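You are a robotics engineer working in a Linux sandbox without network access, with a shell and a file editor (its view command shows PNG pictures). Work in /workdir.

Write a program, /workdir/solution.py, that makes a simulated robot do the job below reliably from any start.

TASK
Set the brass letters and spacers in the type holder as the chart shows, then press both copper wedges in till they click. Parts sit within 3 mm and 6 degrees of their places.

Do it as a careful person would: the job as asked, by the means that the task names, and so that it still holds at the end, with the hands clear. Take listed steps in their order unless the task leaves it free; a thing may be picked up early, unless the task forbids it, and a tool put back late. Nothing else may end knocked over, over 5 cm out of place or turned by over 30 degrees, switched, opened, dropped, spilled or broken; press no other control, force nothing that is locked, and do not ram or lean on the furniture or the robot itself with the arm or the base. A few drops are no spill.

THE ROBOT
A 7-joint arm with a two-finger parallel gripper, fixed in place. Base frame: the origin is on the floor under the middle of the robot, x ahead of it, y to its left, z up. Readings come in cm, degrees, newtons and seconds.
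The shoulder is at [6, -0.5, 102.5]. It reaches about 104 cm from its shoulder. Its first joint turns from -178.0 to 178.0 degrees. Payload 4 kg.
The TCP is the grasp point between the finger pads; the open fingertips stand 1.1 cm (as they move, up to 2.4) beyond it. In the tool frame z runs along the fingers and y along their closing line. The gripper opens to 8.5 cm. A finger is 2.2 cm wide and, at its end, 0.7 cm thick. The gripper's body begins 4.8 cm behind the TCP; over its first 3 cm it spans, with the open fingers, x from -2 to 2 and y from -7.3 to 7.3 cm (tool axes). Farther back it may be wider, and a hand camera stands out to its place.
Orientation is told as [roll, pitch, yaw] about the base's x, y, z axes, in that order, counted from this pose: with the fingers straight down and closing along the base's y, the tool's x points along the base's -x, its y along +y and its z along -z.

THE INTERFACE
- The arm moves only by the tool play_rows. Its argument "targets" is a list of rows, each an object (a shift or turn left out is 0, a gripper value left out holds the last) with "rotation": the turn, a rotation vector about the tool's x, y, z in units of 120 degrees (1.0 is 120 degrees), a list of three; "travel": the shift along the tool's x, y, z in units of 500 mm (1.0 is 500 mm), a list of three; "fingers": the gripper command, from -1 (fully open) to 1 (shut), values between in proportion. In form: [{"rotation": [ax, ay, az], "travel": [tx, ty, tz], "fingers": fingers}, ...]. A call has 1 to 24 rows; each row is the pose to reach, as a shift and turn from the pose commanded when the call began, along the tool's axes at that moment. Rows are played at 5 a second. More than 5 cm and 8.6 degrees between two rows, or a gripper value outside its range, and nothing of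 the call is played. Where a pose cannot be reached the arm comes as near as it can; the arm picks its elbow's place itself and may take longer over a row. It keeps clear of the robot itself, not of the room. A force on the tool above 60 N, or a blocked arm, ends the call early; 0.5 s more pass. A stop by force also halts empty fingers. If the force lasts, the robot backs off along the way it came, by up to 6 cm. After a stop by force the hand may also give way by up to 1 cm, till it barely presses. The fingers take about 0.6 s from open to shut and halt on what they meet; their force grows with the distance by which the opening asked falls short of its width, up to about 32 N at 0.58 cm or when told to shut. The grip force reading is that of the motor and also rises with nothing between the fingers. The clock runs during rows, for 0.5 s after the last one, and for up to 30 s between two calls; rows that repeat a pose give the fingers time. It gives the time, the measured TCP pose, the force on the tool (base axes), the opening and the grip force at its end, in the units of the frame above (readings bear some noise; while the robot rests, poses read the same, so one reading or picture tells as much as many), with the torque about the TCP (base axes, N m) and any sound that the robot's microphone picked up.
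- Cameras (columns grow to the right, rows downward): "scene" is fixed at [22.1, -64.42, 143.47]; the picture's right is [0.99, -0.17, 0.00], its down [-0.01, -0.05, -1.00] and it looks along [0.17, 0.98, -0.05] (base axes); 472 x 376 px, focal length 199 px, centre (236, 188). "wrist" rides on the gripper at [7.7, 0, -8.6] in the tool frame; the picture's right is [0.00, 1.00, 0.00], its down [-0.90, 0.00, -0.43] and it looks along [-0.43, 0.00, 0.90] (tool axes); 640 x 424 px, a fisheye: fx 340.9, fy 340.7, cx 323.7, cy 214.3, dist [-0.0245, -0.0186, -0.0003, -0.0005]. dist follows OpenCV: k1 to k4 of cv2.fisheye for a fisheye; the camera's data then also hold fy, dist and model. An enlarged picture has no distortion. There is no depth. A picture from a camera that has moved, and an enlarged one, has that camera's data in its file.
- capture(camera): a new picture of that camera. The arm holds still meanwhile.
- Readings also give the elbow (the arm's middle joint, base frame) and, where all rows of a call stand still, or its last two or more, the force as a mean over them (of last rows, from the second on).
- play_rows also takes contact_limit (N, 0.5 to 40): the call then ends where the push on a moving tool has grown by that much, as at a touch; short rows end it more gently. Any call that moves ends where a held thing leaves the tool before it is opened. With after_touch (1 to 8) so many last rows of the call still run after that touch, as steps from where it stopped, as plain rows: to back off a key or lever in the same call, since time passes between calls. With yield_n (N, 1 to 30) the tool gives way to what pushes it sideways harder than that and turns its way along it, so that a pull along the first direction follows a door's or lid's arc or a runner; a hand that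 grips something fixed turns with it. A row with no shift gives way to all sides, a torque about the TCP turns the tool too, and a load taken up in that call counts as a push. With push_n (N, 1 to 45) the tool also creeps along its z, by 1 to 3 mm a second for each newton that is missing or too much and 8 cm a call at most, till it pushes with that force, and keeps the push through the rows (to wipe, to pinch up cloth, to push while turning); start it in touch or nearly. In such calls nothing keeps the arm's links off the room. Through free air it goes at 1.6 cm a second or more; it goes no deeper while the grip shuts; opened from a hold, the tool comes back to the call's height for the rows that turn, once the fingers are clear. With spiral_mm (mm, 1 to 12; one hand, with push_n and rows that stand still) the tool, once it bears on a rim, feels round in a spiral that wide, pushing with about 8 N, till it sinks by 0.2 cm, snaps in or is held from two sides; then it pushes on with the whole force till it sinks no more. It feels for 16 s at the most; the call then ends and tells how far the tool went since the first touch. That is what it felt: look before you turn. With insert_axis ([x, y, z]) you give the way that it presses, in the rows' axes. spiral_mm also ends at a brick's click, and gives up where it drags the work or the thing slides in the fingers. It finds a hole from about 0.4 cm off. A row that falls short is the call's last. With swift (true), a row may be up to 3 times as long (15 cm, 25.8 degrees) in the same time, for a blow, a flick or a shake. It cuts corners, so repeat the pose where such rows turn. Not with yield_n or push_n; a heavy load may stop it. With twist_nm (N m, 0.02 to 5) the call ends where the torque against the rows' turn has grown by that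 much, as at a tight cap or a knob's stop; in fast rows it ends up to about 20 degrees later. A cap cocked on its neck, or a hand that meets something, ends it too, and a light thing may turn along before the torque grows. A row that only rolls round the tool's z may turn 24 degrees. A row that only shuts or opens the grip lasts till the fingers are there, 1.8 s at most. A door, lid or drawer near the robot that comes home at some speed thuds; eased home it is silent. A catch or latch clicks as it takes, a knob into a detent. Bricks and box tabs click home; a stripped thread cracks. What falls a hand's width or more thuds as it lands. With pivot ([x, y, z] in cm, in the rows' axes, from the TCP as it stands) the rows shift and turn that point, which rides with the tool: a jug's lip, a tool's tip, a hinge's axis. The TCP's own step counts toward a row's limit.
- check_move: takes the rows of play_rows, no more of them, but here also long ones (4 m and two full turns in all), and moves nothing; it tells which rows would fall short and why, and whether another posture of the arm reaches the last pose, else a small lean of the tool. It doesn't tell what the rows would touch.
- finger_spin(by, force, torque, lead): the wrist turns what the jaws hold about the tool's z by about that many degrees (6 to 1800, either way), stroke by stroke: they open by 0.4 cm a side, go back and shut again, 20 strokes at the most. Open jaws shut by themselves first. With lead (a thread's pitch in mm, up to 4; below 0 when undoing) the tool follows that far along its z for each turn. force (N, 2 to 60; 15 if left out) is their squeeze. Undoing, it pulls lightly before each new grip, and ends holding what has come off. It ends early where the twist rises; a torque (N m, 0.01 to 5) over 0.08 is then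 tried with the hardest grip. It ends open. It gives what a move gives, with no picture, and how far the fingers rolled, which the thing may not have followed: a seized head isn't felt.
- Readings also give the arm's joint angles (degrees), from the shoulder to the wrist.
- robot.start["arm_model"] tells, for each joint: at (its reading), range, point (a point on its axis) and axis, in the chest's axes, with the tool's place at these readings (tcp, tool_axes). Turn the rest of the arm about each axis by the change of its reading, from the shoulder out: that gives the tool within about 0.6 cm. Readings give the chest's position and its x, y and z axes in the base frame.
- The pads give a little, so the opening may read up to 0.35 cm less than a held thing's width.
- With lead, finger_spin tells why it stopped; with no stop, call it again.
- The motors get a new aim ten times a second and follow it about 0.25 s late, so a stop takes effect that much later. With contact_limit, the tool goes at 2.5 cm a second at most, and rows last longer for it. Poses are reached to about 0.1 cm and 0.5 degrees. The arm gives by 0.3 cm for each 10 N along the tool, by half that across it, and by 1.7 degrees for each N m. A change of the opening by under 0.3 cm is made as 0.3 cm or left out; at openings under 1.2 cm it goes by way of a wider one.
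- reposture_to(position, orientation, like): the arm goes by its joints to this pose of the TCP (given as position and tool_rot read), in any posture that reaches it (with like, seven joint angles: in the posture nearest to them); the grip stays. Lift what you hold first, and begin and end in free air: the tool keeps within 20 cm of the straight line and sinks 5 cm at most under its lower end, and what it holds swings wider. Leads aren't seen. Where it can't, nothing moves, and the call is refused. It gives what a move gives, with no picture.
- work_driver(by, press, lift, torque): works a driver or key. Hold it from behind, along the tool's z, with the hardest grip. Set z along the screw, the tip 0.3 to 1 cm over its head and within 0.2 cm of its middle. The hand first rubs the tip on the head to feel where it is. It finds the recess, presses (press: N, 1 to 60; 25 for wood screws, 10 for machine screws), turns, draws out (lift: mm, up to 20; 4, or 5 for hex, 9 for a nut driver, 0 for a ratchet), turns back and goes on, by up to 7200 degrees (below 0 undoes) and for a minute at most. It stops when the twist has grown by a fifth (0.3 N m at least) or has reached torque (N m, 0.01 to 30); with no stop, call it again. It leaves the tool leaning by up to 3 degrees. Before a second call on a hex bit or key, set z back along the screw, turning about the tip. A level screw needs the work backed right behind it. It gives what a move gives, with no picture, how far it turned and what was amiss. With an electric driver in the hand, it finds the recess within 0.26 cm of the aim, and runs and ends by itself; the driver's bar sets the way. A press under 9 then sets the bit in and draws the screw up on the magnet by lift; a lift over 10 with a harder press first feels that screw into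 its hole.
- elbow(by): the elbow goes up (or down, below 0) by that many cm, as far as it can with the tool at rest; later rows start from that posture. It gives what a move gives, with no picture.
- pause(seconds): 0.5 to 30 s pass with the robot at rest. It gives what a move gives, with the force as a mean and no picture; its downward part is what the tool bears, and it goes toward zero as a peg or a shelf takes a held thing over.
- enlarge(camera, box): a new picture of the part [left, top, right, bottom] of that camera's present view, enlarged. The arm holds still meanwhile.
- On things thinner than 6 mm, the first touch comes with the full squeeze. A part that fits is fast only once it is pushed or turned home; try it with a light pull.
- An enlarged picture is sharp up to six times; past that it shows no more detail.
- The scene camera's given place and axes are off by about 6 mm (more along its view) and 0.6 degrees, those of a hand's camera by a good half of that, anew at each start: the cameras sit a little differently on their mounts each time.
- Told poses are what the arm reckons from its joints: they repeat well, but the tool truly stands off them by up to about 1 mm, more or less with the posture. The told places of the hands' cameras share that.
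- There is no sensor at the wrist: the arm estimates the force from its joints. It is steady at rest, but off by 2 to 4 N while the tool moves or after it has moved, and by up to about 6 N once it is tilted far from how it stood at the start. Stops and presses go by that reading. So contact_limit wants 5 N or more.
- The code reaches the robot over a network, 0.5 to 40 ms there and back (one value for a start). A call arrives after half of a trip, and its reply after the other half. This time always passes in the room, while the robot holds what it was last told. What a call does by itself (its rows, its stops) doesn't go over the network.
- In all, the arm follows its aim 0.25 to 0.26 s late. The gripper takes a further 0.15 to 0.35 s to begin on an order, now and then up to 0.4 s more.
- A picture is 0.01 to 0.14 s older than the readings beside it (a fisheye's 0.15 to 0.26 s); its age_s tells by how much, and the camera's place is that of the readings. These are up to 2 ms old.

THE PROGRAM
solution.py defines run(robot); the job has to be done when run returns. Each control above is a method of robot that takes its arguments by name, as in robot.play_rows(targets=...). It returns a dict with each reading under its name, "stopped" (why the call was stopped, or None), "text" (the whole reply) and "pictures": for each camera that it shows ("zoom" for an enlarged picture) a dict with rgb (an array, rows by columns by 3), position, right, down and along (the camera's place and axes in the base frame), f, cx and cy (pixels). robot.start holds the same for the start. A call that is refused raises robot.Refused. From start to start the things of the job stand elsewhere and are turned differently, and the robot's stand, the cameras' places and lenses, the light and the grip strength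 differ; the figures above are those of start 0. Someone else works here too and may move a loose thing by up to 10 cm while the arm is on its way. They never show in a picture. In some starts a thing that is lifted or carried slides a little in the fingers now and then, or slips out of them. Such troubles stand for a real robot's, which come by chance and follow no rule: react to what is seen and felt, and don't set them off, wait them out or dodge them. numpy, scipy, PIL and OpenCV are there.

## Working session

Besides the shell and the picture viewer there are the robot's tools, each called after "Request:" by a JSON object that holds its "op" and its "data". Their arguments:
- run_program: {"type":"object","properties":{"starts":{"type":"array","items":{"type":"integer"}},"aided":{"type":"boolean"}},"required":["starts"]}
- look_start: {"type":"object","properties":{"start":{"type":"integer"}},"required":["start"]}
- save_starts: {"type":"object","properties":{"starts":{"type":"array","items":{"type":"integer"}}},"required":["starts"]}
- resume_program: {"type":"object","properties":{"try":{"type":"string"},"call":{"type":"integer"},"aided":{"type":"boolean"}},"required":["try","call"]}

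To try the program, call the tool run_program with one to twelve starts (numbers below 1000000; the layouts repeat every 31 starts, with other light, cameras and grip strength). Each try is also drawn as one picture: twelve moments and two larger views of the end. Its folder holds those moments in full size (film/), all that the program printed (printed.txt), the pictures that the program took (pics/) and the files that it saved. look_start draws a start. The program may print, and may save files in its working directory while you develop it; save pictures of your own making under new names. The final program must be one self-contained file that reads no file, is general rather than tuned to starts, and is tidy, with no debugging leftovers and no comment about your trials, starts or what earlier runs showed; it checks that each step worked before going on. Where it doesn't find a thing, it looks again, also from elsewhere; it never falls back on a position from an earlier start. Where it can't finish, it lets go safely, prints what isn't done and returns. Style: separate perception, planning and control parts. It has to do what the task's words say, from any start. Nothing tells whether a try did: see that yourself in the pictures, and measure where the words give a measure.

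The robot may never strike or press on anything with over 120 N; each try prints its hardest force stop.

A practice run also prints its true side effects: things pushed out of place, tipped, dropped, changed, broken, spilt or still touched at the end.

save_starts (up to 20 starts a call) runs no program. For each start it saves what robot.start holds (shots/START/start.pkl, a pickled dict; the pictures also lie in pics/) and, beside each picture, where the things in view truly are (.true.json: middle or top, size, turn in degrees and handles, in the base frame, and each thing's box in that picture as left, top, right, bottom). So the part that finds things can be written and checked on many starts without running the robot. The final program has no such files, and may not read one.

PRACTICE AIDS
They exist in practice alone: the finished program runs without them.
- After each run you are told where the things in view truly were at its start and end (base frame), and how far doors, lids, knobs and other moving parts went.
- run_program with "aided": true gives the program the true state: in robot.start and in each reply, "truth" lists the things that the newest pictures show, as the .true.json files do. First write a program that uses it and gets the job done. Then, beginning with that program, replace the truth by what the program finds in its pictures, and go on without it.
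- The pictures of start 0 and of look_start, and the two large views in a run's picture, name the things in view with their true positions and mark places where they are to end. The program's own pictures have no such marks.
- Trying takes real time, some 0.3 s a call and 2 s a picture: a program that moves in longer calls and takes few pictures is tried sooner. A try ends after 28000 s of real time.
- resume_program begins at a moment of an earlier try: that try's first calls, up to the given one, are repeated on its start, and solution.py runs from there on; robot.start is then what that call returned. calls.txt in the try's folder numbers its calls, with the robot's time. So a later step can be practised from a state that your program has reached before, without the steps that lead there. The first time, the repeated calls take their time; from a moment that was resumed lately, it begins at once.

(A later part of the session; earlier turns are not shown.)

```bash
cd /workdir && cat src/a1_model.py src/a2_things.py src/d_control.py
```

```text
"""Sets brass type, spacers and wedges in a type holder as its chart shows.

Lengths are in cm, angles in degrees, forces in N, all in the base frame unless a name says otherwise.
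The file has five parts: models, perception, planning, control and the job itself.
"""
import itertools
from dataclasses import dataclass, field
from functools import cached_property, lru_cache

import cv2
import numpy as np
from scipy.optimize import least_squares
from scipy.spatial import ConvexHull
from scipy.spatial.transform import Rotation

# ======================================================================================
# Models: geometry of the things and of the hand
# ======================================================================================

EX, EY, UP = np.eye(3)


def turn(axis, degrees):
    """Rotation matrix about a unit axis."""
    return Rotation.from_rotvec(np.asarray(axis, float) * np.radians(degrees)).as_matrix()


def wrap(degrees, period=360.0):
    return (degrees + period / 2) % period - period / 2


def heading(vector):
    return float(np.degrees(np.arctan2(vector[1], vector[0])))


def angle_between(a, b):
    return float(np.degrees(np.arccos(np.clip(a @ b / np.linalg.norm(a) / np.linalg.norm(b), -1, 1))))


def level_distance(a, b):
    return float(np.hypot(a[0] - b[0], a[1] - b[1]))


def grid(xs, ys=(0.0,), zs=(0.0,)):
    return np.array(list(itertools.product(xs, ys, zs)), float)


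def span(half, step):
    count = int(round(half / step))
    return np.arange(-count, count + 1) * step


@dataclass(frozen=True, eq=False)
class Pose:
    p: np.ndarray
    R: np.ndarray

    def __call__(self, points):
        return np.asarray(points, float) @ self.R.T + self.p

    def __matmul__(self, other):
        return Pose(self(other.p), self.R @ other.R)

    def local(self, points):
        return (np.asarray(points, float) - self.p) @ self.R

    def inverse(self):
        return Pose(-self.p @ self.R, self.R.T)

    def shifted(self, by):
        return Pose(self.p + by, self.R)

    def nudged(self, step):
        """Shifted by step[:3] and turned about its own origin by step[3:] (radians)."""
        return Pose(self.p + step[:3], Rotation.from_rotvec(step[3:]).as_matrix() @ self.R)

    @property
    def yaw(self):
        return heading(self.R[:, 0])

    @staticmethod
    def level(p, yaw):
        return Pose(np.array(p, float), turn(UP, yaw))


@dataclass(frozen=True, eq=False)
class Box:
    pose: Pose
    half: np.ndarray

    @staticmethod
    def between(low, high, frame):
        low, high = np.array(low, float), np.array(high, float)
        return Box(Pose(frame((low + high) / 2), frame.R), np.abs(high - low) / 2)

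    def grown(self, by):
        return Box(self.pose, self.half + by)

    def corners(self):
        return self.pose(grid((-1, 1), (-1, 1), (-1, 1)) * self.half)

    def distance(self, points):
        """Signed distance of points to the box."""
        out = np.abs(self.pose.local(points)) - self.half
        return np.linalg.norm(np.maximum(out, 0), axis=-1) + np.minimum(out.max(axis=-1), 0)

    def hides(self, eye, points):
        """Which points lie behind or in the box, seen from the eye."""
        start = self.pose.local(eye)
        way = self.pose.local(points) - start
        way = np.where(np.abs(way) < 1e-9, 1e-9, way)
        near, far = (-self.half - start) / way, (self.half - start) / way
        enter, leave = np.minimum(near, far).max(axis=-1), np.maximum(near, far).min(axis=-1)
        return (enter < leave) & (enter < 1) & (leave > 0)


class Outline:
    """Straight edges of a thing, cut into short pieces that can be sought in a picture."""

    def __init__(self, edges, piece):
        """edges: (start, end, normal of one face, normal of the other face)."""
        rows = []
        for start, end, one, other in edges:
            length = np.linalg.norm(end - start)
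            count = max(1, int(round(length / piece)))
            for at in (np.arange(count) + 0.5) / count:
                rows.append((start + (end - start) * at, (end - start) / count / 2, one, other))
        self.middle, self.reach, self.one, self.other = (np.array(column, float) for column in zip(*rows))
        self.sharp = np.sum(self.one * self.other, axis=1) < 0.3

    def seen(self, eye):
        """The pieces that show as edges from a point given in the thing's frame."""
        sight = eye - self.middle
        one, other = np.sum(sight * self.one, axis=1) > 0, np.sum(sight * self.other, axis=1) > 0
        return (one != other) | (one & other & self.sharp)

    @staticmethod
    def of_solid(corners, piece):
        hull = ConvexHull(corners)
        edges = []
        for face, neighbours in enumerate(hull.neighbors):
            for other in neighbours[neighbours > face]:
                normals = hull.equations[[face, other], :3]
                if normals[0] @ normals[1] < 0.9999:
                    edges.append((*corners[np.intersect1d(hull.simplices[face], hull.simplices[other])], *normals))
        return Outline(edges, piece)

    @staticmethod
    def of_rectangles(rectangles, piece, z=0.0):
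        """rectangles: (left, bottom, right, top) in a plane across z."""
        edges = []
        for left, bottom, right, top in rectangles:
            ring = np.array([(left, bottom, z), (right, bottom, z), (right, top, z), (left, top, z)], float)
            edges += [(ring[k - 1], ring[k], UP, np.zeros(3)) for k in range(4)]
        return Outline(edges, piece)


# A part's frame has its origin in the middle of the body, x along the row and z from foot to head.
PART_DEPTH = 1.8
CHAMFER = 0.08
GLYPH_RISE = 0.13
STROKE_WIDTH = 0.25
WEDGE_TAPER, WEDGE_TAPER_LENGTH = 0.15, 0.9


@dataclass(frozen=True, eq=False)
class Kind:
    name: str
    metal: str
    width: float
    height: float
    strokes: tuple = ()
    reversible: bool = False

    @property
    def half(self):
        return np.array([self.width, PART_DEPTH, self.height]) / 2

    @cached_property
    def corners(self):
        x, y, z = self.half
        levels = [(x, y, z), (x, y, CHAMFER - z), (x - CHAMFER, y - CHAMFER, -z)]
        if self.name == "wedge":
            levels[1:] = [(x, y, WEDGE_TAPER_LENGTH - z), (x - WEDGE_TAPER, y, CHAMFER - z),
                          (x - WEDGE_TAPER - CHAMFER / 4, y - CHAMFER, -z)]
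        return np.vstack([grid((-a, a), (-b, b), (c,)) for a, b, c in levels])

    @cached_property
    def outline(self):
        return Outline.of_solid(self.corners, 0.3)

    @cached_property
    def head_outline(self):
        x, y, z = self.half
        return Outline.of_rectangles([(-x, -y, x, y)], 0.3, z)

    @lru_cache
    def glyph(self, scale):
        """The head as a picture whose rows run along y: 1 on the strokes, 0 beside them."""
        xs, ys = np.meshgrid(span(self.width / 2 - 0.05, 1 / scale), span(PART_DEPTH / 2 - 0.05, 1 / scale))
        points, distance = np.stack([xs, ys], axis=-1), np.inf
        for stroke in self.strokes:
            for start, end in zip(np.array(stroke)[:-1], np.array(stroke)[1:]):
                at = np.clip((points - start) @ (end - start) / np.sum((end - start) ** 2), 0, 1)
                distance = np.minimum(distance, np.linalg.norm(points - start - at[..., None] * (end - start), axis=-1))
        return np.clip((STROKE_WIDTH / 2 - distance) * scale / 1.5 + 0.5, 0, 1).astype(np.float32)


def arc(middle, radius, start, end):
    return [(middle + radius * np.cos(a), 0.63 * np.sin(a)) for a in np.radians(np.linspace(start, end, 17))]


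def letter(name, width, *strokes, reversible=False):
    """Strokes are given as the type shows them from above: mirrored."""
    return Kind(name, "brass", width, 2.2, strokes, reversible)


LETTERS = (
    letter("A", 1.95, [(-0.72, -0.62), (0, 0.62), (0.72, -0.62)], [(-0.48, -0.25), (0.48, -0.25)]),
    letter("D", 1.50, [(0.5, -0.63), (0.5, 0.63), *arc(0.05, 0.57, 90, 270), (0.5, -0.63)]),
    letter("E", 1.35, [(-0.42, 0.63), (0.42, 0.63), (0.42, -0.63), (-0.42, -0.63)], [(0.42, 0), (-0.18, 0)]),
    letter("H", 1.65, [(-0.56, -0.63), (-0.56, 0.63)], [(0.56, -0.63), (0.56, 0.63)], [(-0.56, 0), (0.56, 0)],
           reversible=True),
    letter("L", 1.25, [(0.36, 0.63), (0.36, -0.63), (-0.35, -0.63)]),
    letter("M", 2.10, [(-0.78, -0.63), (-0.78, 0.63), (0, -0.33), (0.78, 0.63), (0.78, -0.63)]),
    letter("N", 1.80, [(-0.63, 0.63), (-0.63, -0.63), (0.63, 0.63), (0.63, -0.63)], reversible=True),
    letter("O", 1.73, arc(0, 0.58, 0, 360), reversible=True),
)
SPACER = Kind("spacer", "steel", 1.4, 2.0, reversible=True)
WEDGE = Kind("wedge", "copper", 1.6, 2.0, reversible=True)
KINDS_OF = {"brass": LETTERS, "steel": (SPACER,), "copper": (WEDGE,)}

UPRIGHT = np.eye(3)
RESTING_TURNS = (UPRIGHT, turn(EY, 90), turn(EX, 90), turn(EX, 180))


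@dataclass(frozen=True, eq=False)
class Part:
    kind: Kind
    pose: Pose

    @staticmethod
    def resting(kind, R, place, floor):
        return Part(kind, Pose(np.array([place[0], place[1], floor + np.abs(R[2]) @ kind.half]), R))

    @property
    def upright(self):
        return self.pose.R[2, 2] > 0.9

    @property
    def lying(self):
        return abs(self.pose.R[2, 2]) < 0.7

    @property
    def box(self):
        rise = UP * GLYPH_RISE * bool(self.kind.strokes)
        return Box.between(-self.kind.half, self.kind.half + rise, self.pose)

    @property
    def half_height(self):
        return float(np.abs(self.pose.R[2]) @ self.kind.half)

    def reversed(self):
        """The same block with head and foot exchanged."""
        axis = EX if abs(self.pose.R[2, 0]) > 0.7 else EY
        return Part(self.kind, Pose(self.pose.p, self.pose.R @ turn(axis, 180)))


def level_heading(pose):
    """The heading of a resting part's x axis, or of its y axis where x points up."""
    return heading(pose.R[:, int(abs(pose.R[2, 0]) > 0.7)])


# The holder's frame has its origin in the middle of the top face and x toward the handle.
HOLDER_HALF = np.array([6.995, 4.195])
HOLDER_HEIGHT = 2.0
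HANDLE_END, HANDLE_RADIUS = 15.6, 1.05
CHANNEL_HALF = np.array([5.715, 0.9425])
CHANNEL_LINES = (2.1525, -2.1525)
CHANNEL_DEPTH = 1.0
HOLDER_OUTLINE = Outline.of_rectangles(
    [(*-HOLDER_HALF, *HOLDER_HALF)] + [(*((0, y) - CHANNEL_HALF), *((0, y) + CHANNEL_HALF)) for y in CHANNEL_LINES], 0.66)


def holder_boxes(holder):
    body = Box.between((*-HOLDER_HALF, -HOLDER_HEIGHT), (*HOLDER_HALF, 0), holder)
    handle = Box.between((HOLDER_HALF[0], -HANDLE_RADIUS, -HOLDER_HEIGHT), (HANDLE_END, HANDLE_RADIUS, 0.05), holder)
    return [body, handle]


@dataclass(frozen=True, eq=False)
class Slot:
    """A place in the holder: x is the part's middle once its row is pushed to the end away from the handle."""
    kind: Kind
    x: float
    y: float

    def part_at(self, holder, x=None, lift=0.0):
        middle = (self.x if x is None else x, self.y, self.kind.height / 2 - CHANNEL_DEPTH + lift)
        return Part(self.kind, Pose(holder(middle), holder.R))


# The chart's frame has its origin in the middle of the grey drawing of the holder and y up the sheet.
CHART_SCALE = 1.52
CHART_LEAN = 40.0
CHART_SHEET = (-13.1, -7.45, 27.3, 9.3)
CHART_OUTLINE = Outline.of_rectangles([(*-HOLDER_HALF * CHART_SCALE, *HOLDER_HALF * CHART_SCALE), CHART_SHEET], 1.5)

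TRAY_HALF = np.array([10.0, 8.0])
TRAY_FLOOR, TRAY_RIM_HEIGHT, TRAY_RIM_WIDTH = 0.5, 0.9, 0.8

FINGERS_DOWN = np.diag([-1.0, 1.0, -1.0])
PAD_HALF_WIDTH = 1.1
FULL_OPENING = 8.5
CAMERA_PLACE, CAMERA_AXIS = np.array([7.7, 0.0, -8.6]), np.array([-0.4322, 0.0, 0.9018])


def tool_pose(p, yaw, tilt=0.0):
    """The tool with its closing line level. A tilt above zero raises the camera and points the fingers to its side."""
    return Pose(np.array(p, float), turn(UP, yaw) @ FINGERS_DOWN @ turn(EY, tilt))


def tool_angles(tool):
    yaw = heading(tool.R[:, 1]) - 90
    along = turn(UP, -yaw) @ tool.R[:, 2]
    return yaw, heading((-along[2], -along[0]))


def tip_length(opening):
    """How far the fingertips stand beyond the TCP."""
    return float(np.interp(opening, (0, 1.8, 3, 5, 7, FULL_OPENING), (2.39, 2.42, 2.36, 2.09, 1.65, 1.1)))


def finger_blocks(opening):
    """The fingers as (low corner, high corner) in the tool's frame: pads, their backs and their links."""
    inner, tip = opening / 2, tip_length(opening)
    shapes = ((PAD_HALF_WIDTH, 0.0, 0.75, 4.0, 0.0), (0.9, 0.6, 1.55, 5.5, 0.9), (2.0, 0.0, 3.3, 7.4, 4.2))
    return [(np.array([-x, side * (inner + near), tip - back]), np.array([x, side * (inner + far), tip - front]))
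            for x, near, far, back, front in shapes for side in (-1, 1)]


BODY_BLOCKS = [
    (np.array([-2.0, -7.3, -7.8]), np.array([2.0, 7.3, -4.8])),
    (np.array([-4.0, -4.5, -15.0]), np.array([4.0, 4.5, -7.0])),
    (np.array([3.0, -2.2, -14.0]), np.array([10.3, 2.2, -6.8])),
    (np.array([-5.0, -5.0, -36.0]), np.array([7.0, 5.0, -15.0])),
]


@lru_cache
def hand_blocks(opening):
    return [Box.between(low, high, Pose(np.zeros(3), np.eye(3))) for low, high in finger_blocks(opening) + BODY_BLOCKS]


@lru_cache
def hand_points(opening, load=None):
    """Points on the surface of the hand and its load, in the tool's frame; they lie closest on the fingers."""
    if load:
        return np.vstack([hand_points(opening), load.box.corners()])
    points = []
    for low, high in finger_blocks(opening) + BODY_BLOCKS:
        step = 0.55 if max(low[2], high[2]) > 0 else 1.6 if max(low[2], high[2]) > -10 else 3.0
        counts = np.ceil(np.abs(high - low) / step).astype(int)
        cells = grid(*(range(count + 1) for count in counts))
        points.append((low + cells / counts * (high - low))[np.any((cells == 0) | (cells == counts), axis=1)])
    return np.vstack(points)


def finger_screens(tool, opening):
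    """Boxes behind which the wrist camera sees nothing."""
    links = [(np.array([-2.0, side * opening / 2, -7.0]), np.array([2.0, side * 7.0, -3.0])) for side in (-1, 1)]
    palm = (np.array([-3.8, -4.0, -12.0]), np.array([3.8, 4.0, -5.6]))
    return [Box.between(low, high, tool) for low, high in [*finger_blocks(opening), *links, palm]]


# ======================================================================================
# Control
# ======================================================================================


class Setback(Exception):
    """A step didn't work out; the job can recover and try again."""


class Dropped(Setback):
    """The held part has left the fingers."""


class Arm:
    """The arm and its gripper. load is the held part in the tool's frame."""
    MOST_ROWS, ROW_SHIFT, ROW_TURN = 24, 4.2, 7.8

    def __init__(self, robot):
        self.robot, self.opening, self.load, self.clicks = robot, FULL_OPENING, None, 0
        self.note(robot.start)

    def note(self, reply):
        R = Rotation.from_euler("xyz", reply["tool_rot"], degrees=True).as_matrix() @ FINGERS_DOWN
        self.tool, self.width = Pose(np.array(reply["position"], float), R), reply["width"]
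        self.joints = np.array(reply["joint angles"], float)
        self.clicks += any(line.startswith("heard") and ("snap" in line or "click" in line) for line in reply["text"].split("\n"))
        for line in reply["text"].split("\n"):
            if line.startswith(("heard", "out of", "stopped")) and "as much as was asked" not in line:
                TRACE("   >", reply["time"], line[:150])

    def play(self, poses, **limits):
        """Goes through the poses, a row for each. Tells whether it got to the end."""
        for first in range(0, len(poses), self.MOST_ROWS):
            rows = []
            for pose in poses[first:first + self.MOST_ROWS]:
                step = self.tool.inverse() @ pose
                rows.append({"travel": (step.p / 50).tolist(), "fingers": 1 - 2 * self.opening / FULL_OPENING,
                             "rotation": (Rotation.from_matrix(step.R).as_rotvec(degrees=True) / 120).tolist()})
            reply = self.robot.play_rows(targets=rows, **limits)
            self.note(reply)
            if self.load and (self.width < 0.9 or "left the tool" in reply["text"]):
                self.load = None
                raise Dropped("a part slipped out of the fingers")
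            if reply["stopped"] or "out of reach" in reply["text"]:
                return False
        return True

    def follow(self, poses, step=ROW_SHIFT, rest=0, **limits):
        """Goes straight from pose to pose in rows no longer than step, and rests for some rows at the end."""
        rows = []
        for start, end in zip([self.tool, *poses], poses):
            shift, spin = end.p - start.p, Rotation.from_matrix(end.R @ start.R.T).as_rotvec()
            count = int(np.ceil(max(np.linalg.norm(shift) / step, np.degrees(np.linalg.norm(spin)) / self.ROW_TURN, 1)))
            rows += [start.nudged(np.concatenate([shift, spin]) * (k + 1) / count) for k in range(count)]
        return self.play(rows + rows[-1:] * rest, **limits)

    def feel(self, goal, step, force=8):
        """Goes toward a pose, but stops at a touch. Gives the distance that is left."""
        self.follow([goal], step, contact_limit=force)
        return float(np.linalg.norm(goal.p - self.tool.p))

    def settle(self, goal, within=0.03):
        """Takes up what the arm lacks of a pose near by."""
        for _ in range(4):
            if np.linalg.norm(goal.p - self.tool.p) < within and np.abs(goal.R - self.tool.R).max() < 0.007:
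                return
            self.follow([goal], 1.0, rest=1)

    def rise(self, by):
        self.follow([self.tool.shifted(UP * by)], 1.2)

    def open_to(self, opening):
        self.opening, self.load = opening, None
        for _ in range(3):
            self.play([self.tool] * 4)
            if abs(self.width - opening) < 0.45:
                return

    def grip(self, load, tolerance):
        """Shuts the fingers. Tells whether they have closed on something as wide as the load."""
        self.opening = 0.0
        self.play([self.tool] * 5)
        self.load = load if self.width > 0.9 else None
        return abs(self.width - grip_width(load)) < tolerance

    @property
    def gap(self):
        """How far the pads stand apart, or soon will."""
        return round(grip_width(self.load), 1) if self.load else self.opening

    def push(self, force):
        self.play([self.tool] * 6, push_n=force)

    def reposture(self, goal, like):
        angles = Rotation.from_matrix(goal.R @ FINGERS_DOWN).as_euler("xyz", degrees=True)
        self.note(self.robot.reposture_to(position=goal.p.tolist(), orientation=angles.tolist(), like=like.tolist()))


class WristCamera:
    """Takes pictures and gives them as views, with the error of the camera's mount taken out."""
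    SHARPEST = 6

    def __init__(self, robot, arm):
        self.robot, self.arm, self.error = robot, arm, np.zeros(6)
        self.lens = View.of_picture(robot.start["pictures"]["wrist"])
        self.mount = arm.tool.inverse() @ self.lens.camera

    def view_of(self, picture):
        screens = finger_screens(self.arm.tool, self.arm.width - 0.1)
        KEEP(picture, self.arm, self.error)
        return View.of_picture(picture, screens).remounted(self.arm.tool, self.error)

    def wide(self):
        return self.view_of(self.robot.capture(camera="wrist")["pictures"]["wrist"])

    def close_up(self, point, half):
        """An enlarged picture of what lies within so many cm of a point."""
        lens = View(self.lens.rgb, self.arm.tool @ self.mount, self.lens.f, self.lens.centre, self.lens.dist)
        size = np.array(lens.rgb.shape[1::-1])
        reach = int(np.clip(half * lens.scale(point), size[0] / self.SHARPEST / 2, size[1] / 2))
        middle = np.clip(np.round(lens.project(point)).astype(int), reach, size - reach)
        box = [*(middle - reach).tolist(), *(middle + reach).tolist()]
        return self.view_of(self.robot.enlarge(camera="wrist", box=box)["pictures"]["zoom"])


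class Pilot:
    """Takes the arm through free air on planned paths."""

    def __init__(self, arm, planner):
        self.arm, self.planner = arm, planner

    def clear(self):
        """Raises the hand over all that stands on the bench."""
        height = self.planner.hover(self.arm.tool, self.arm.gap, self.arm.load).p[2] - self.arm.tool.p[2]
        if height > 0.3:
            self.arm.rise(height)

    def travel(self, goal):
        """Goes to a pose in free air. Tells whether there was a way."""
        arm = self.arm
        self.clear()
        path = self.planner.path(arm.tool, arm.joints[6], goal, max(arm.gap, round(arm.width, 1)), arm.load)
        if path is None:
            TRACE("no path", arm.tool.p, np.round(tool_angles(arm.tool)), goal.p, np.round(tool_angles(goal)))
            return False
        if not arm.follow(path, rest=2):
            raise Setback("the arm was stopped on its way")
        return True

    def go(self, goal):
        if not self.travel(goal):
            raise Setback("there is no clear way for the arm")

    def look_at(self, target, distance, yaws, tilts):
        """Brings the camera to see a point from so far, at the first of some yaws and tilts that can be reached."""
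        viewpoints = self.planner.viewpoints(target, distance, yaws, tilts, self.arm.gap, self.arm.load)
        return any(self.travel(tool) for tool in itertools.islice(viewpoints, 3))

    def restore_posture(self):
        """Brings the joints back to the planner's kind of posture, if they have strayed from it."""
        arm, reach = self.arm, self.planner.reach
        strayed = np.abs(arm.joints - reach.joints(arm.tool)[0])
        if strayed[2] < 50 and strayed[4:].max() < 70 and reach.allows(arm.tool, 1.0):
            return
        TRACE("reposture", arm.joints, reach.joints(arm.tool)[0])
        arm.rise(max(0.0, self.planner.bench.floor + 16 - arm.tool.p[2]))
        home = lookout(reach, reach.facing(self.planner.bench.holder.p) + 180, 0)
        arm.reposture(home, reach.joints(home)[0])
```

```bash
cd /workdir && cat src/b2_find.py src/b3_parts.py
```

```text
def ramp(values, low, high):
    return np.clip((values - low) / (high - low), 0, 1)


def peaks(image, radius, least):
    """Rows and columns of an image's local maxima, the highest first."""
    disc = cv2.getStructuringElement(cv2.MORPH_ELLIPSE, (2 * radius + 1,) * 2)
    rows, columns = np.nonzero((image >= cv2.dilate(image, disc)) & (image > least))
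    found = []
    for at in sorted(zip(rows, columns), key=lambda at: -image[at]):
        if all(np.hypot(at[0] - other[0], at[1] - other[1]) > radius for other in found):
            found.append(at)
    return found


class Palette:
    """Tells materials by colour. The bench's wood serves as the white balance."""
    WOOD = np.array([0.26, 0.33])

    def __init__(self, view):
        self.cast = np.zeros(2)
        _, red, yellow = self.channels(view.rgb[::4, ::4])
        wooden = (red > 0.1) & (red < 0.42) & (yellow > 0.18) & (yellow < 0.55)
        if wooden.any():
            self.cast = np.array([np.median(red[wooden]), np.median(yellow[wooden])]) - self.WOOD

    def channels(self, rgb):
        """Log brightness, redness (log red to green) and yellowness (log green to blue)."""
        red, green, blue = np.moveaxis(np.log(np.asarray(rgb, np.float32) + 4), -1, 0)
        return (red + green) / 2, red - green - float(self.cast[0]), green - blue - float(self.cast[1])

    def grey(self, rgb):
        _, red, yellow = self.channels(rgb)
        return ramp(yellow, 0.22, 0.12) * ramp(np.abs(red - 0.02), 0.2, 0.12)

    def brass(self, rgb):
        _, red, yellow = self.channels(rgb)
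        return ramp(yellow, 0.5, 0.7) * ramp(red - 0.45 * yellow, 0.25, 0.1)

    def copper(self, rgb):
        _, red, yellow = self.channels(rgb)
        return ramp(yellow, 0.35, 0.5) * ramp(red - 0.45 * yellow, 0.22, 0.35)

    def felt(self, rgb):
        _, red, yellow = self.channels(rgb)
        return ramp(red, -0.02, -0.1) * ramp(yellow, 0.05, 0.15)

    def brown(self, rgb):
        return ramp(self.channels(rgb)[1], 0.32, 0.42)

    def steel_on(self, rgb, holder_rgb):
        """Steel is lighter than the holder, or as light and less blue."""
        light, red, yellow = np.moveaxis(np.stack(self.channels(rgb), axis=-1) - self.channels(holder_rgb), -1, 0)
        return np.maximum(ramp(light, 0.3, 0.45), ramp(light, -0.25, 0.0) * ramp(red + yellow, 0.04, 0.08))

    def metals(self, rgb):
        return {"brass": self.brass(rgb), "copper": self.copper(rgb), "steel": self.grey(rgb)}


def ground_under(view, height, half):
    """A level frame in the middle of what a view shows, not farther out than half the patch that is wanted."""
    offset = view.on_level(view.centre, height) - view.camera.p
    offset[:2] *= min(1.0, half / 2 / (np.hypot(*offset[:2]) + 1e-9))
    return Pose.level(view.camera.p + offset, 0)


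def fit_holder(view, holder, play, twist, hidden_by=(), rise=0.05):
    """Finds the holder within so many cm and degrees of a guess. Gives its pose and the fit's quality."""
    coarse = view.crop(holder.p, 9 + play, 12)
    guesses = [Pose(holder.p, turn(UP, angle) @ holder.R) for angle in span(twist, 1.0)]
    found = search_outline(coarse, HOLDER_OUTLINE, guesses, grid(span(play, 0.1), span(play, 0.1)), hidden_by)
    if not found:
        return holder, 0.0
    return fit_outline([view], HOLDER_OUTLINE, found[0][1], np.array([0.3, 0.3, rise, 0, 0, 2]), 0.2, hidden_by)


def holder_colour(view, holder, hidden_by):
    """The colour of the holder's top face, or None where too little of it shows."""
    points = holder(grid(span(6.5, 0.25), (-3.7, -0.6, 0.0, 0.6, 3.7)))[None]
    shown = view.shows(points, hidden_by)
    return np.median(view.sample(points)[shown], axis=0) if shown.sum() > 20 else None


def find_holder(view, palette, height, rise):
    """The holder in a wide view: a grey slab on a coloured ground, with a brown handle at one end."""
    scale, best = 2, []
    rgb, points = view.rectify(ground_under(view, height, 40), (40, 40), scale)
    grey = np.where(view.shows(points), palette.grey(rgb), 0.4).astype(np.float32)
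    cells = grid(span(11, 1 / scale), span(11, 1 / scale)).reshape(22 * scale + 1, -1, 3).transpose(1, 0, 2)
    for yaw in range(0, 180, 6):
        outside = (np.abs(Pose.level((0, 0, 0), yaw).local(cells)[..., :2]) - HOLDER_HALF).max(axis=-1)
        slab, ring = outside < -0.3, (outside > 1.2) & (outside < 3)
        response = cv2.filter2D(grey, -1, (slab / slab.sum() - ring / ring.sum()).astype(np.float32))
        at = np.unravel_index(np.argmax(response), response.shape)
        best.append((response[at], Pose.level(points[at], yaw)))
    contrast, holder = max(best, key=lambda entry: entry[0])
    if contrast < 0.35:
        return None
    holder, quality = fit_holder(view, holder, 1.5, 6, rise=rise)
    ends = [Pose(holder.p, turn(UP, angle) @ holder.R) for angle in (0, 180)]
    grips = [end(grid(np.linspace(9.5, HANDLE_END - 1, 9), (-0.3, 0, 0.3), (-0.5,)))[None] for end in ends]
    brown = [np.mean(palette.brown(view.sample(grip)) * view.shows(grip)) for grip in grips]
    return ends[int(np.argmax(brown))] if quality > 0.4 and abs(brown[0] - brown[1]) > 0.35 else None


def calibrate_mount(shots, holder, height_known):
    """The wrist camera's mount error and the holder's pose, from (view, tool) pairs that show the holder."""
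    error = np.zeros(6)
    for play in (2.0, 0.4):
        seen = []
        for view, tool in shots:
            mounted = view.remounted(tool, error)
            fitted, quality = fit_holder(mounted, holder, play, 3, rise=1.0)
            if quality > 0.5:
                seen.append((view, tool, match_edges(mounted, HOLDER_OUTLINE, fitted, 3)))
        if len(seen) < 4 or np.linalg.norm(np.ptp([tool.p[:2] for _, tool, _ in seen], axis=0)) < 16:
            return None

        def moved(x):
            return holder.nudged(np.array([x[6], x[7], 0.0 if height_known else x[8], 0, 0, x[9]]))

        def misses(x):
            found = [matches.misses(view.remounted(tool, x[:6]), moved(x)) * np.sqrt(matches.weights)
                     for view, tool, matches in seen]
            return np.concatenate([*found, x[:3] / 0.4, x[3:6] / 0.01, x[8:9]])

        solved = least_squares(misses, np.concatenate([error, np.zeros(4)]), loss="soft_l1", f_scale=0.5, x_scale="jac")
        error, holder = solved.x[:6], moved(solved.x)
    return (error, holder) if np.median(np.abs(solved.fun)) < 1.0 else None


def fit_chart(view, chart):
    leaning = Pose(chart.p, turn(UP, chart.yaw) @ turn(EX, CHART_LEAN))
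    return fit_outline([view], CHART_OUTLINE, leaning, np.array([1.0, 1.0, 1.0, 0.1, 0.1, 4]), 1.0, tolerance=0.06)


def find_chart(view, palette):
    """The chart in a wide view: the dark grey drawing that encloses the most yellow."""
    light = palette.channels(view.rgb)[0]
    grey, yellow = palette.grey(view.rgb) > 0.5, palette.brass(view.rgb) > 0.5
    drawings = []
    for level in np.arange(4.4, 5.2, 0.15):
        dark = cv2.morphologyEx((grey & (light < level)).astype(np.uint8), cv2.MORPH_OPEN, np.ones((5, 5), np.uint8))
        for contour in cv2.findContours(dark, cv2.RETR_EXTERNAL, cv2.CHAIN_APPROX_NONE)[0]:
            inside = cv2.fillPoly(np.zeros_like(dark), [contour], 1) > 0
            if inside.sum() > 1500 and yellow[inside].mean() > 0.05:
                drawings.append(contour[:, 0])
    ring = grid((-1, 1), (-1, 1))[[0, 1, 3, 2]] * (*HOLDER_HALF * CHART_SCALE, 0)
    found = []
    for contour in drawings:
        rays = view.rays(contour) @ view.camera.R
        corners = cv2.approxPolyN((1000 * rays[:, :2] / rays[:, 2:]).astype(np.float32), 4)[0].astype(float) / 1000
        for order in [np.roll(way, shift, axis=0) for way in (corners, corners[::-1]) for shift in range(4)]:
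            _, rotation, place = cv2.solvePnP(ring, order, np.eye(3), None, flags=cv2.SOLVEPNP_SQPNP)
            chart = view.camera @ Pose(place.ravel(), cv2.Rodrigues(rotation)[0])
            if angle_between(chart.R[2], turn(EX, CHART_LEAN)[2]) < 12:
                found.append(fit_chart(view, chart))
    chart, quality = max(found, key=lambda entry: entry[1], default=(None, 0.0))
    return chart if quality > 0.45 else None


GLYPH_SCALE = 16


def ink(rgb):
    """High where a picture of brass or yellow paper bears a dark stroke."""
    smooth = np.asarray(rgb, np.float32)
    return smooth[..., 2] - (smooth[..., 0] + smooth[..., 1]) / 2


def match_glyphs(view, frame, play, kinds, size=1.0):
    """For each kind (score, kind, place): where its glyph fits best near the frame's origin, in the x-y plane."""
    rgb, points = view.rectify(frame, (np.array([1.1, 0.9]) + play) * size, GLYPH_SCALE / size)
    image, found = ink(rgb), []
    for kind in kinds:
        glyph = kind.glyph(GLYPH_SCALE)
        _, score, _, (column, row) = cv2.minMaxLoc(cv2.matchTemplate(image, glyph, cv2.TM_CCOEFF_NORMED))
        found.append((score, kind, points[row + glyph.shape[0] // 2, column + glyph.shape[1] // 2]))
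    return sorted(found, key=lambda entry: -entry[0])


def read_chart(view, chart, palette):
    """The slots of both rows, each from the holder's closed end toward the handle, or None if unclear."""
    rows = []
    for y in CHANNEL_LINES:
        def metal_at(x):
            patch = chart(grid(x + span(0.3, 0.1), y + span(0.8, 0.1)) * CHART_SCALE)[None]
            shares = {metal: share.mean() for metal, share in palette.metals(view.sample(patch)).items()}
            shares["steel"] *= palette.channels(view.sample(patch))[0].mean() > ground + 0.25
            shares["brass"] *= 2
            return max(shares, key=shares.get) if max(shares.values()) > 0.5 else None

        ground = palette.channels(view.sample(chart(grid(span(4, 0.5)) * CHART_SCALE)[None]))[0].mean()
        slots, drawn, end = [], -CHANNEL_HALF[0], -CHANNEL_HALF[0]
        while end < CHANNEL_HALF[0] - 1 and (metal := metal_at(drawn + 0.7)):
            kind = KINDS_OF[metal][0]
            if metal == "brass":
                frames = [Pose(chart(np.array([drawn + kind.width / 2, y, 0]) * CHART_SCALE), chart.R) for kind in LETTERS]
                matches = [match_glyphs(view, frame, (0.15 - 1.1 + kind.width / 2, 0.15), [kind], CHART_SCALE)[0]
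                           for frame, kind in zip(frames, LETTERS)]
                score, kind, place = max(matches, key=lambda entry: entry[0])
                if score < 0.6:
                    return None
                drawn = chart.local(place)[0] / CHART_SCALE - kind.width / 2
            slots.append(Slot(kind, end + kind.width / 2, y))
            drawn, end = drawn + kind.width, end + kind.width
        if not slots or slots[-1].kind is not WEDGE or abs(end - CHANNEL_HALF[0]) > 0.4:
            return None
        rows.append(slots)
    return rows


def find_trays(views, palette, frame, half, floor):
    """Poses of the felt-lined trays on the patch of bench around a level frame."""
    scale, felt, weight = 3, 0.0, 1e-6
    for view in views:
        rgb, points = view.rectify(Pose.level((*frame.p[:2], floor + TRAY_FLOOR), frame.yaw), half, scale)
        sight = view.camera.p - points
        steep = view.shows(points) * (sight[..., 2] / np.linalg.norm(sight, axis=-1)) ** 6
        felt, weight = felt + steep * palette.felt(rgb), weight + steep
    felt = cv2.morphologyEx((felt / weight > 0.5).astype(np.uint8), cv2.MORPH_OPEN, np.ones((5, 5), np.uint8))
    trays = []
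    for contour in cv2.findContours(felt, cv2.RETR_EXTERNAL, cv2.CHAIN_APPROX_NONE)[0]:
        edge = points[contour[:, 0, 1], contour[:, 0, 0], :2].astype(np.float32)
        middle, sides, yaw = cv2.minAreaRect(edge)
        if np.all(np.abs(np.sort(sides)[::-1] / 2 - TRAY_HALF + TRAY_RIM_WIDTH) < 1.2):
            trays.append(Pose.level((*middle, floor), yaw + 90 * (sides[0] < sides[1])))
    return trays


SPOT_HEIGHT = 1.4


@dataclass(eq=False)
class Spot:
    """Something on the bench with the colour of one of the metals; part is set once it has been examined."""
    place: np.ndarray
    metal: str
    strength: float
    part: Part = None
    leaning: bool = False
    doubtful: bool = False
    looks: int = 0

    @staticmethod
    def over(part, floor):
        return Spot(np.array([*part.pose.p[:2], floor + SPOT_HEIGHT]), part.kind.metal, 1.0)

    @property
    def promise(self):
        """Grey things abound, so a steel spot counts for less."""
        return self.strength - 0.25 * (self.metal == "steel")


def find_spots(view, palette, frame, half, hidden_by, holder):
    """Blobs of a part's size that stand out from their surroundings in a metal's colour, around a frame on the bench."""
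    scale = 5
    rgb, points = view.rectify(frame.shifted(UP * SPOT_HEIGHT), half, scale)
    ground = view.camera.p + (points - view.camera.p) * (1 + SPOT_HEIGHT / (view.camera.p[2] - points[..., 2:]))
    shown = view.shows(ground, hidden_by)
    smooth = cv2.GaussianBlur(rgb, (0, 0), 0.7)
    here = np.array(palette.channels(smooth))
    light, red, yellow = here - np.array(palette.channels(cv2.medianBlur(rgb.astype(np.uint8), 6 * scale + 1)))
    pale = ramp(here[2], 0.28, 0.18) * ramp(np.abs(here[1] - 0.04), 0.24, 0.16)
    grey = holder_colour(view, holder, hidden_by)
    on_holder = 0.0 if grey is None else palette.steel_on(smooth, grey)
    on_bench = np.maximum(ramp(yellow, -0.05, -0.15) * ramp(light, -0.9, -0.5), ramp(light, 0.3, 0.5))
    standing_out = {
        "brass": palette.brass(rgb) * ramp(yellow, 0.15, 0.3),
        "copper": palette.copper(rgb) * ramp(red, 0.15, 0.3),
        "steel": pale * np.where(holder_boxes(holder)[0].grown(0.6).hides(view.camera.p, ground), on_holder, on_bench),
    }
    radius = np.linalg.norm(grid(span(3.2, 1 / scale), span(3.2, 1 / scale)), axis=1).reshape(33, 33)
    core, ring = np.exp(-(radius / 0.7) ** 2 / 2), (radius > 2.2) & (radius < 3.2)
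    kernels = {metal: core / core.sum() - (1.3 if metal == "steel" else 0.4) * ring / ring.sum() for metal in standing_out}
    blobs = np.array([cv2.filter2D((share * shown).astype(np.float32), -1, kernels[metal]) for metal, share in standing_out.items()])
    strongest = blobs.max(axis=0)
    return [Spot(points[at], list(standing_out)[int(np.argmax(blobs[:, at[0], at[1]]))], float(strongest[at]))
            for at in peaks(strongest, 2 * scale, 0.2)]


LEVEL_FREEDOM = np.array([0.15, 0.15, 0.03, 0.5, 0.5, 3])
FULL_FREEDOM = np.array([0.2, 0.2, 0.2, 8, 8, 8])


def face_share(view, palette, part):
    """How much of the part's upper face, as posed, has the colour of its metal."""
    axis = int(np.argmax(np.abs(part.pose.R[2])))
    points = grid(*[np.linspace(-0.85, 0.85, 7)] * 3) * part.kind.half
    points[:, axis] = part.kind.half[axis] * np.sign(part.pose.R[2, axis])
    points = part.pose(points)[None]
    shown = view.shows(points)
    return float(np.sum(palette.metals(view.sample(points))[part.kind.metal] * shown) / max(shown.sum(), 1))


def fit_part(view, part, hidden_by=(), freedom=LEVEL_FREEDOM):
    pose, quality = fit_outline([view], part.kind.outline, part.pose, freedom, 0.15, hidden_by)
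    return Part(part.kind, pose), quality


def find_letter(view, place, floor, play, kinds=LETTERS, yaws=range(0, 360, 6)):
    """The upright letter whose glyph fits best near a place, with the score of that fit."""
    view = view.crop(np.array([place[0], place[1], floor + 2]), 2.2 + 1.5 * play, 1.5 * GLYPH_SCALE)
    face = floor + LETTERS[0].height + GLYPH_RISE

    def best_of(place, yaws, play, kinds):
        return max(((*match_glyphs(view, Pose.level((*place[:2], face), yaw), np.full(2, play), kinds)[0], yaw)
                    for yaw in yaws), key=lambda entry: entry[0])

    _, kind, place, yaw = best_of(place, yaws, play, kinds)
    score, kind, place, yaw = best_of(place, yaw + span(4, 1), 0.15, kinds)
    return Part.resting(kind, turn(UP, yaw), place, floor), score


def find_block(view, palette, place, floor, play, kinds, rests, hidden_by):
    """Blocks whose edges fit near a place, among some kinds and ways of resting: (part, quality), the best first."""
    coarse = view.crop(np.array([place[0], place[1], floor + 1]), 2.2 + play, 18)
    shifts, tried = grid(span(play, 0.07), span(play, 0.07)), []
    for kind, rest in itertools.product(kinds, rests):
        poses = [Part.resting(kind, turn(UP, yaw) @ rest, place, floor).pose for yaw in range(0, 180, 5)]
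        found = search_outline(coarse, kind.outline, poses, shifts, hidden_by)
        across = [entry for entry in found if abs(wrap(level_heading(entry[1]) - level_heading(found[0][1]), 180)) > 45]
        tried += [(score, Part(kind, pose)) for score, pose in found[:1] + across[:1]]
    fits = []
    for _, part in sorted(tried, key=lambda entry: -entry[0])[:6]:
        for way in (part, part.reversed()) if part.lying else (part,):
            fitted, quality = fit_part(view, way, hidden_by)
            fits.append((fitted, quality * ramp(face_share(view, palette, fitted), 0.2, 0.6)))
    return sorted(fits, key=lambda entry: -entry[1])


@lru_cache
def block_turns():
    """All ways in which a block can be turned, about 12 degrees apart; those that look the same are left out."""
    heights = (np.arange(140) + 0.5) / 140
    return [turn(UP, 137.5 * k) @ turn(EY, np.degrees(np.arccos(height))) @ turn(UP, spin)
            for k, height in enumerate(heights) for spin in range(0, 180, 12)]


def find_tumbled_block(views, palette, place, kinds, guesses, hidden_by):
    """A block that rests in any way near a place, from views of two or more sides: (part, quality)."""
    hidden_by = [box for box in hidden_by if box.distance(place) < 4]
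    crops = [view.crop(place, 3.0, 12) for view in views]
    shifts = [grid(span(0.9, 0.09), span(0.9, 0.09)) @ crop.camera.R.T for crop in crops]
    tried = []
    for kind, R in itertools.product(kinds, block_turns()):
        hits = [hit for crop, steps in zip(crops, shifts)
                for hit in search_outline(crop, kind.outline, [Pose(place, R)], steps, hidden_by)]
        if len(hits) == len(crops):
            middle = meeting_point(crops, [pose.p for _, pose in hits])
            tried.append((sum(score for score, _ in hits), Part(kind, Pose(middle, R))))

    def fitted(part):
        pose, quality = fit_outline(views, part.kind.outline, part.pose, FULL_FREEDOM, 0.25, hidden_by)
        part = Part(part.kind, pose)
        return part, quality * ramp(np.mean([face_share(view, palette, part) for view in views]), 0.15, 0.5)

    starts = [*guesses, *(part for _, part in sorted(tried, key=lambda entry: -entry[0])[:25])]
    if not starts:
        return None, 0.0
    best, _ = max(map(fitted, starts), key=lambda entry: entry[1])
    axes = [np.eye(3)[:, order] * (1, 1, np.linalg.det(np.eye(3)[:, order])) for order in itertools.permutations(range(3))]
    others = [Part(kind, Pose(best.pose.p, best.pose.R @ swap)) for kind in KINDS_OF[best.kind.metal] for swap in axes]
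    return max((fitted(way) for part in others for way in (part, part.reversed())), key=lambda entry: entry[1])
```

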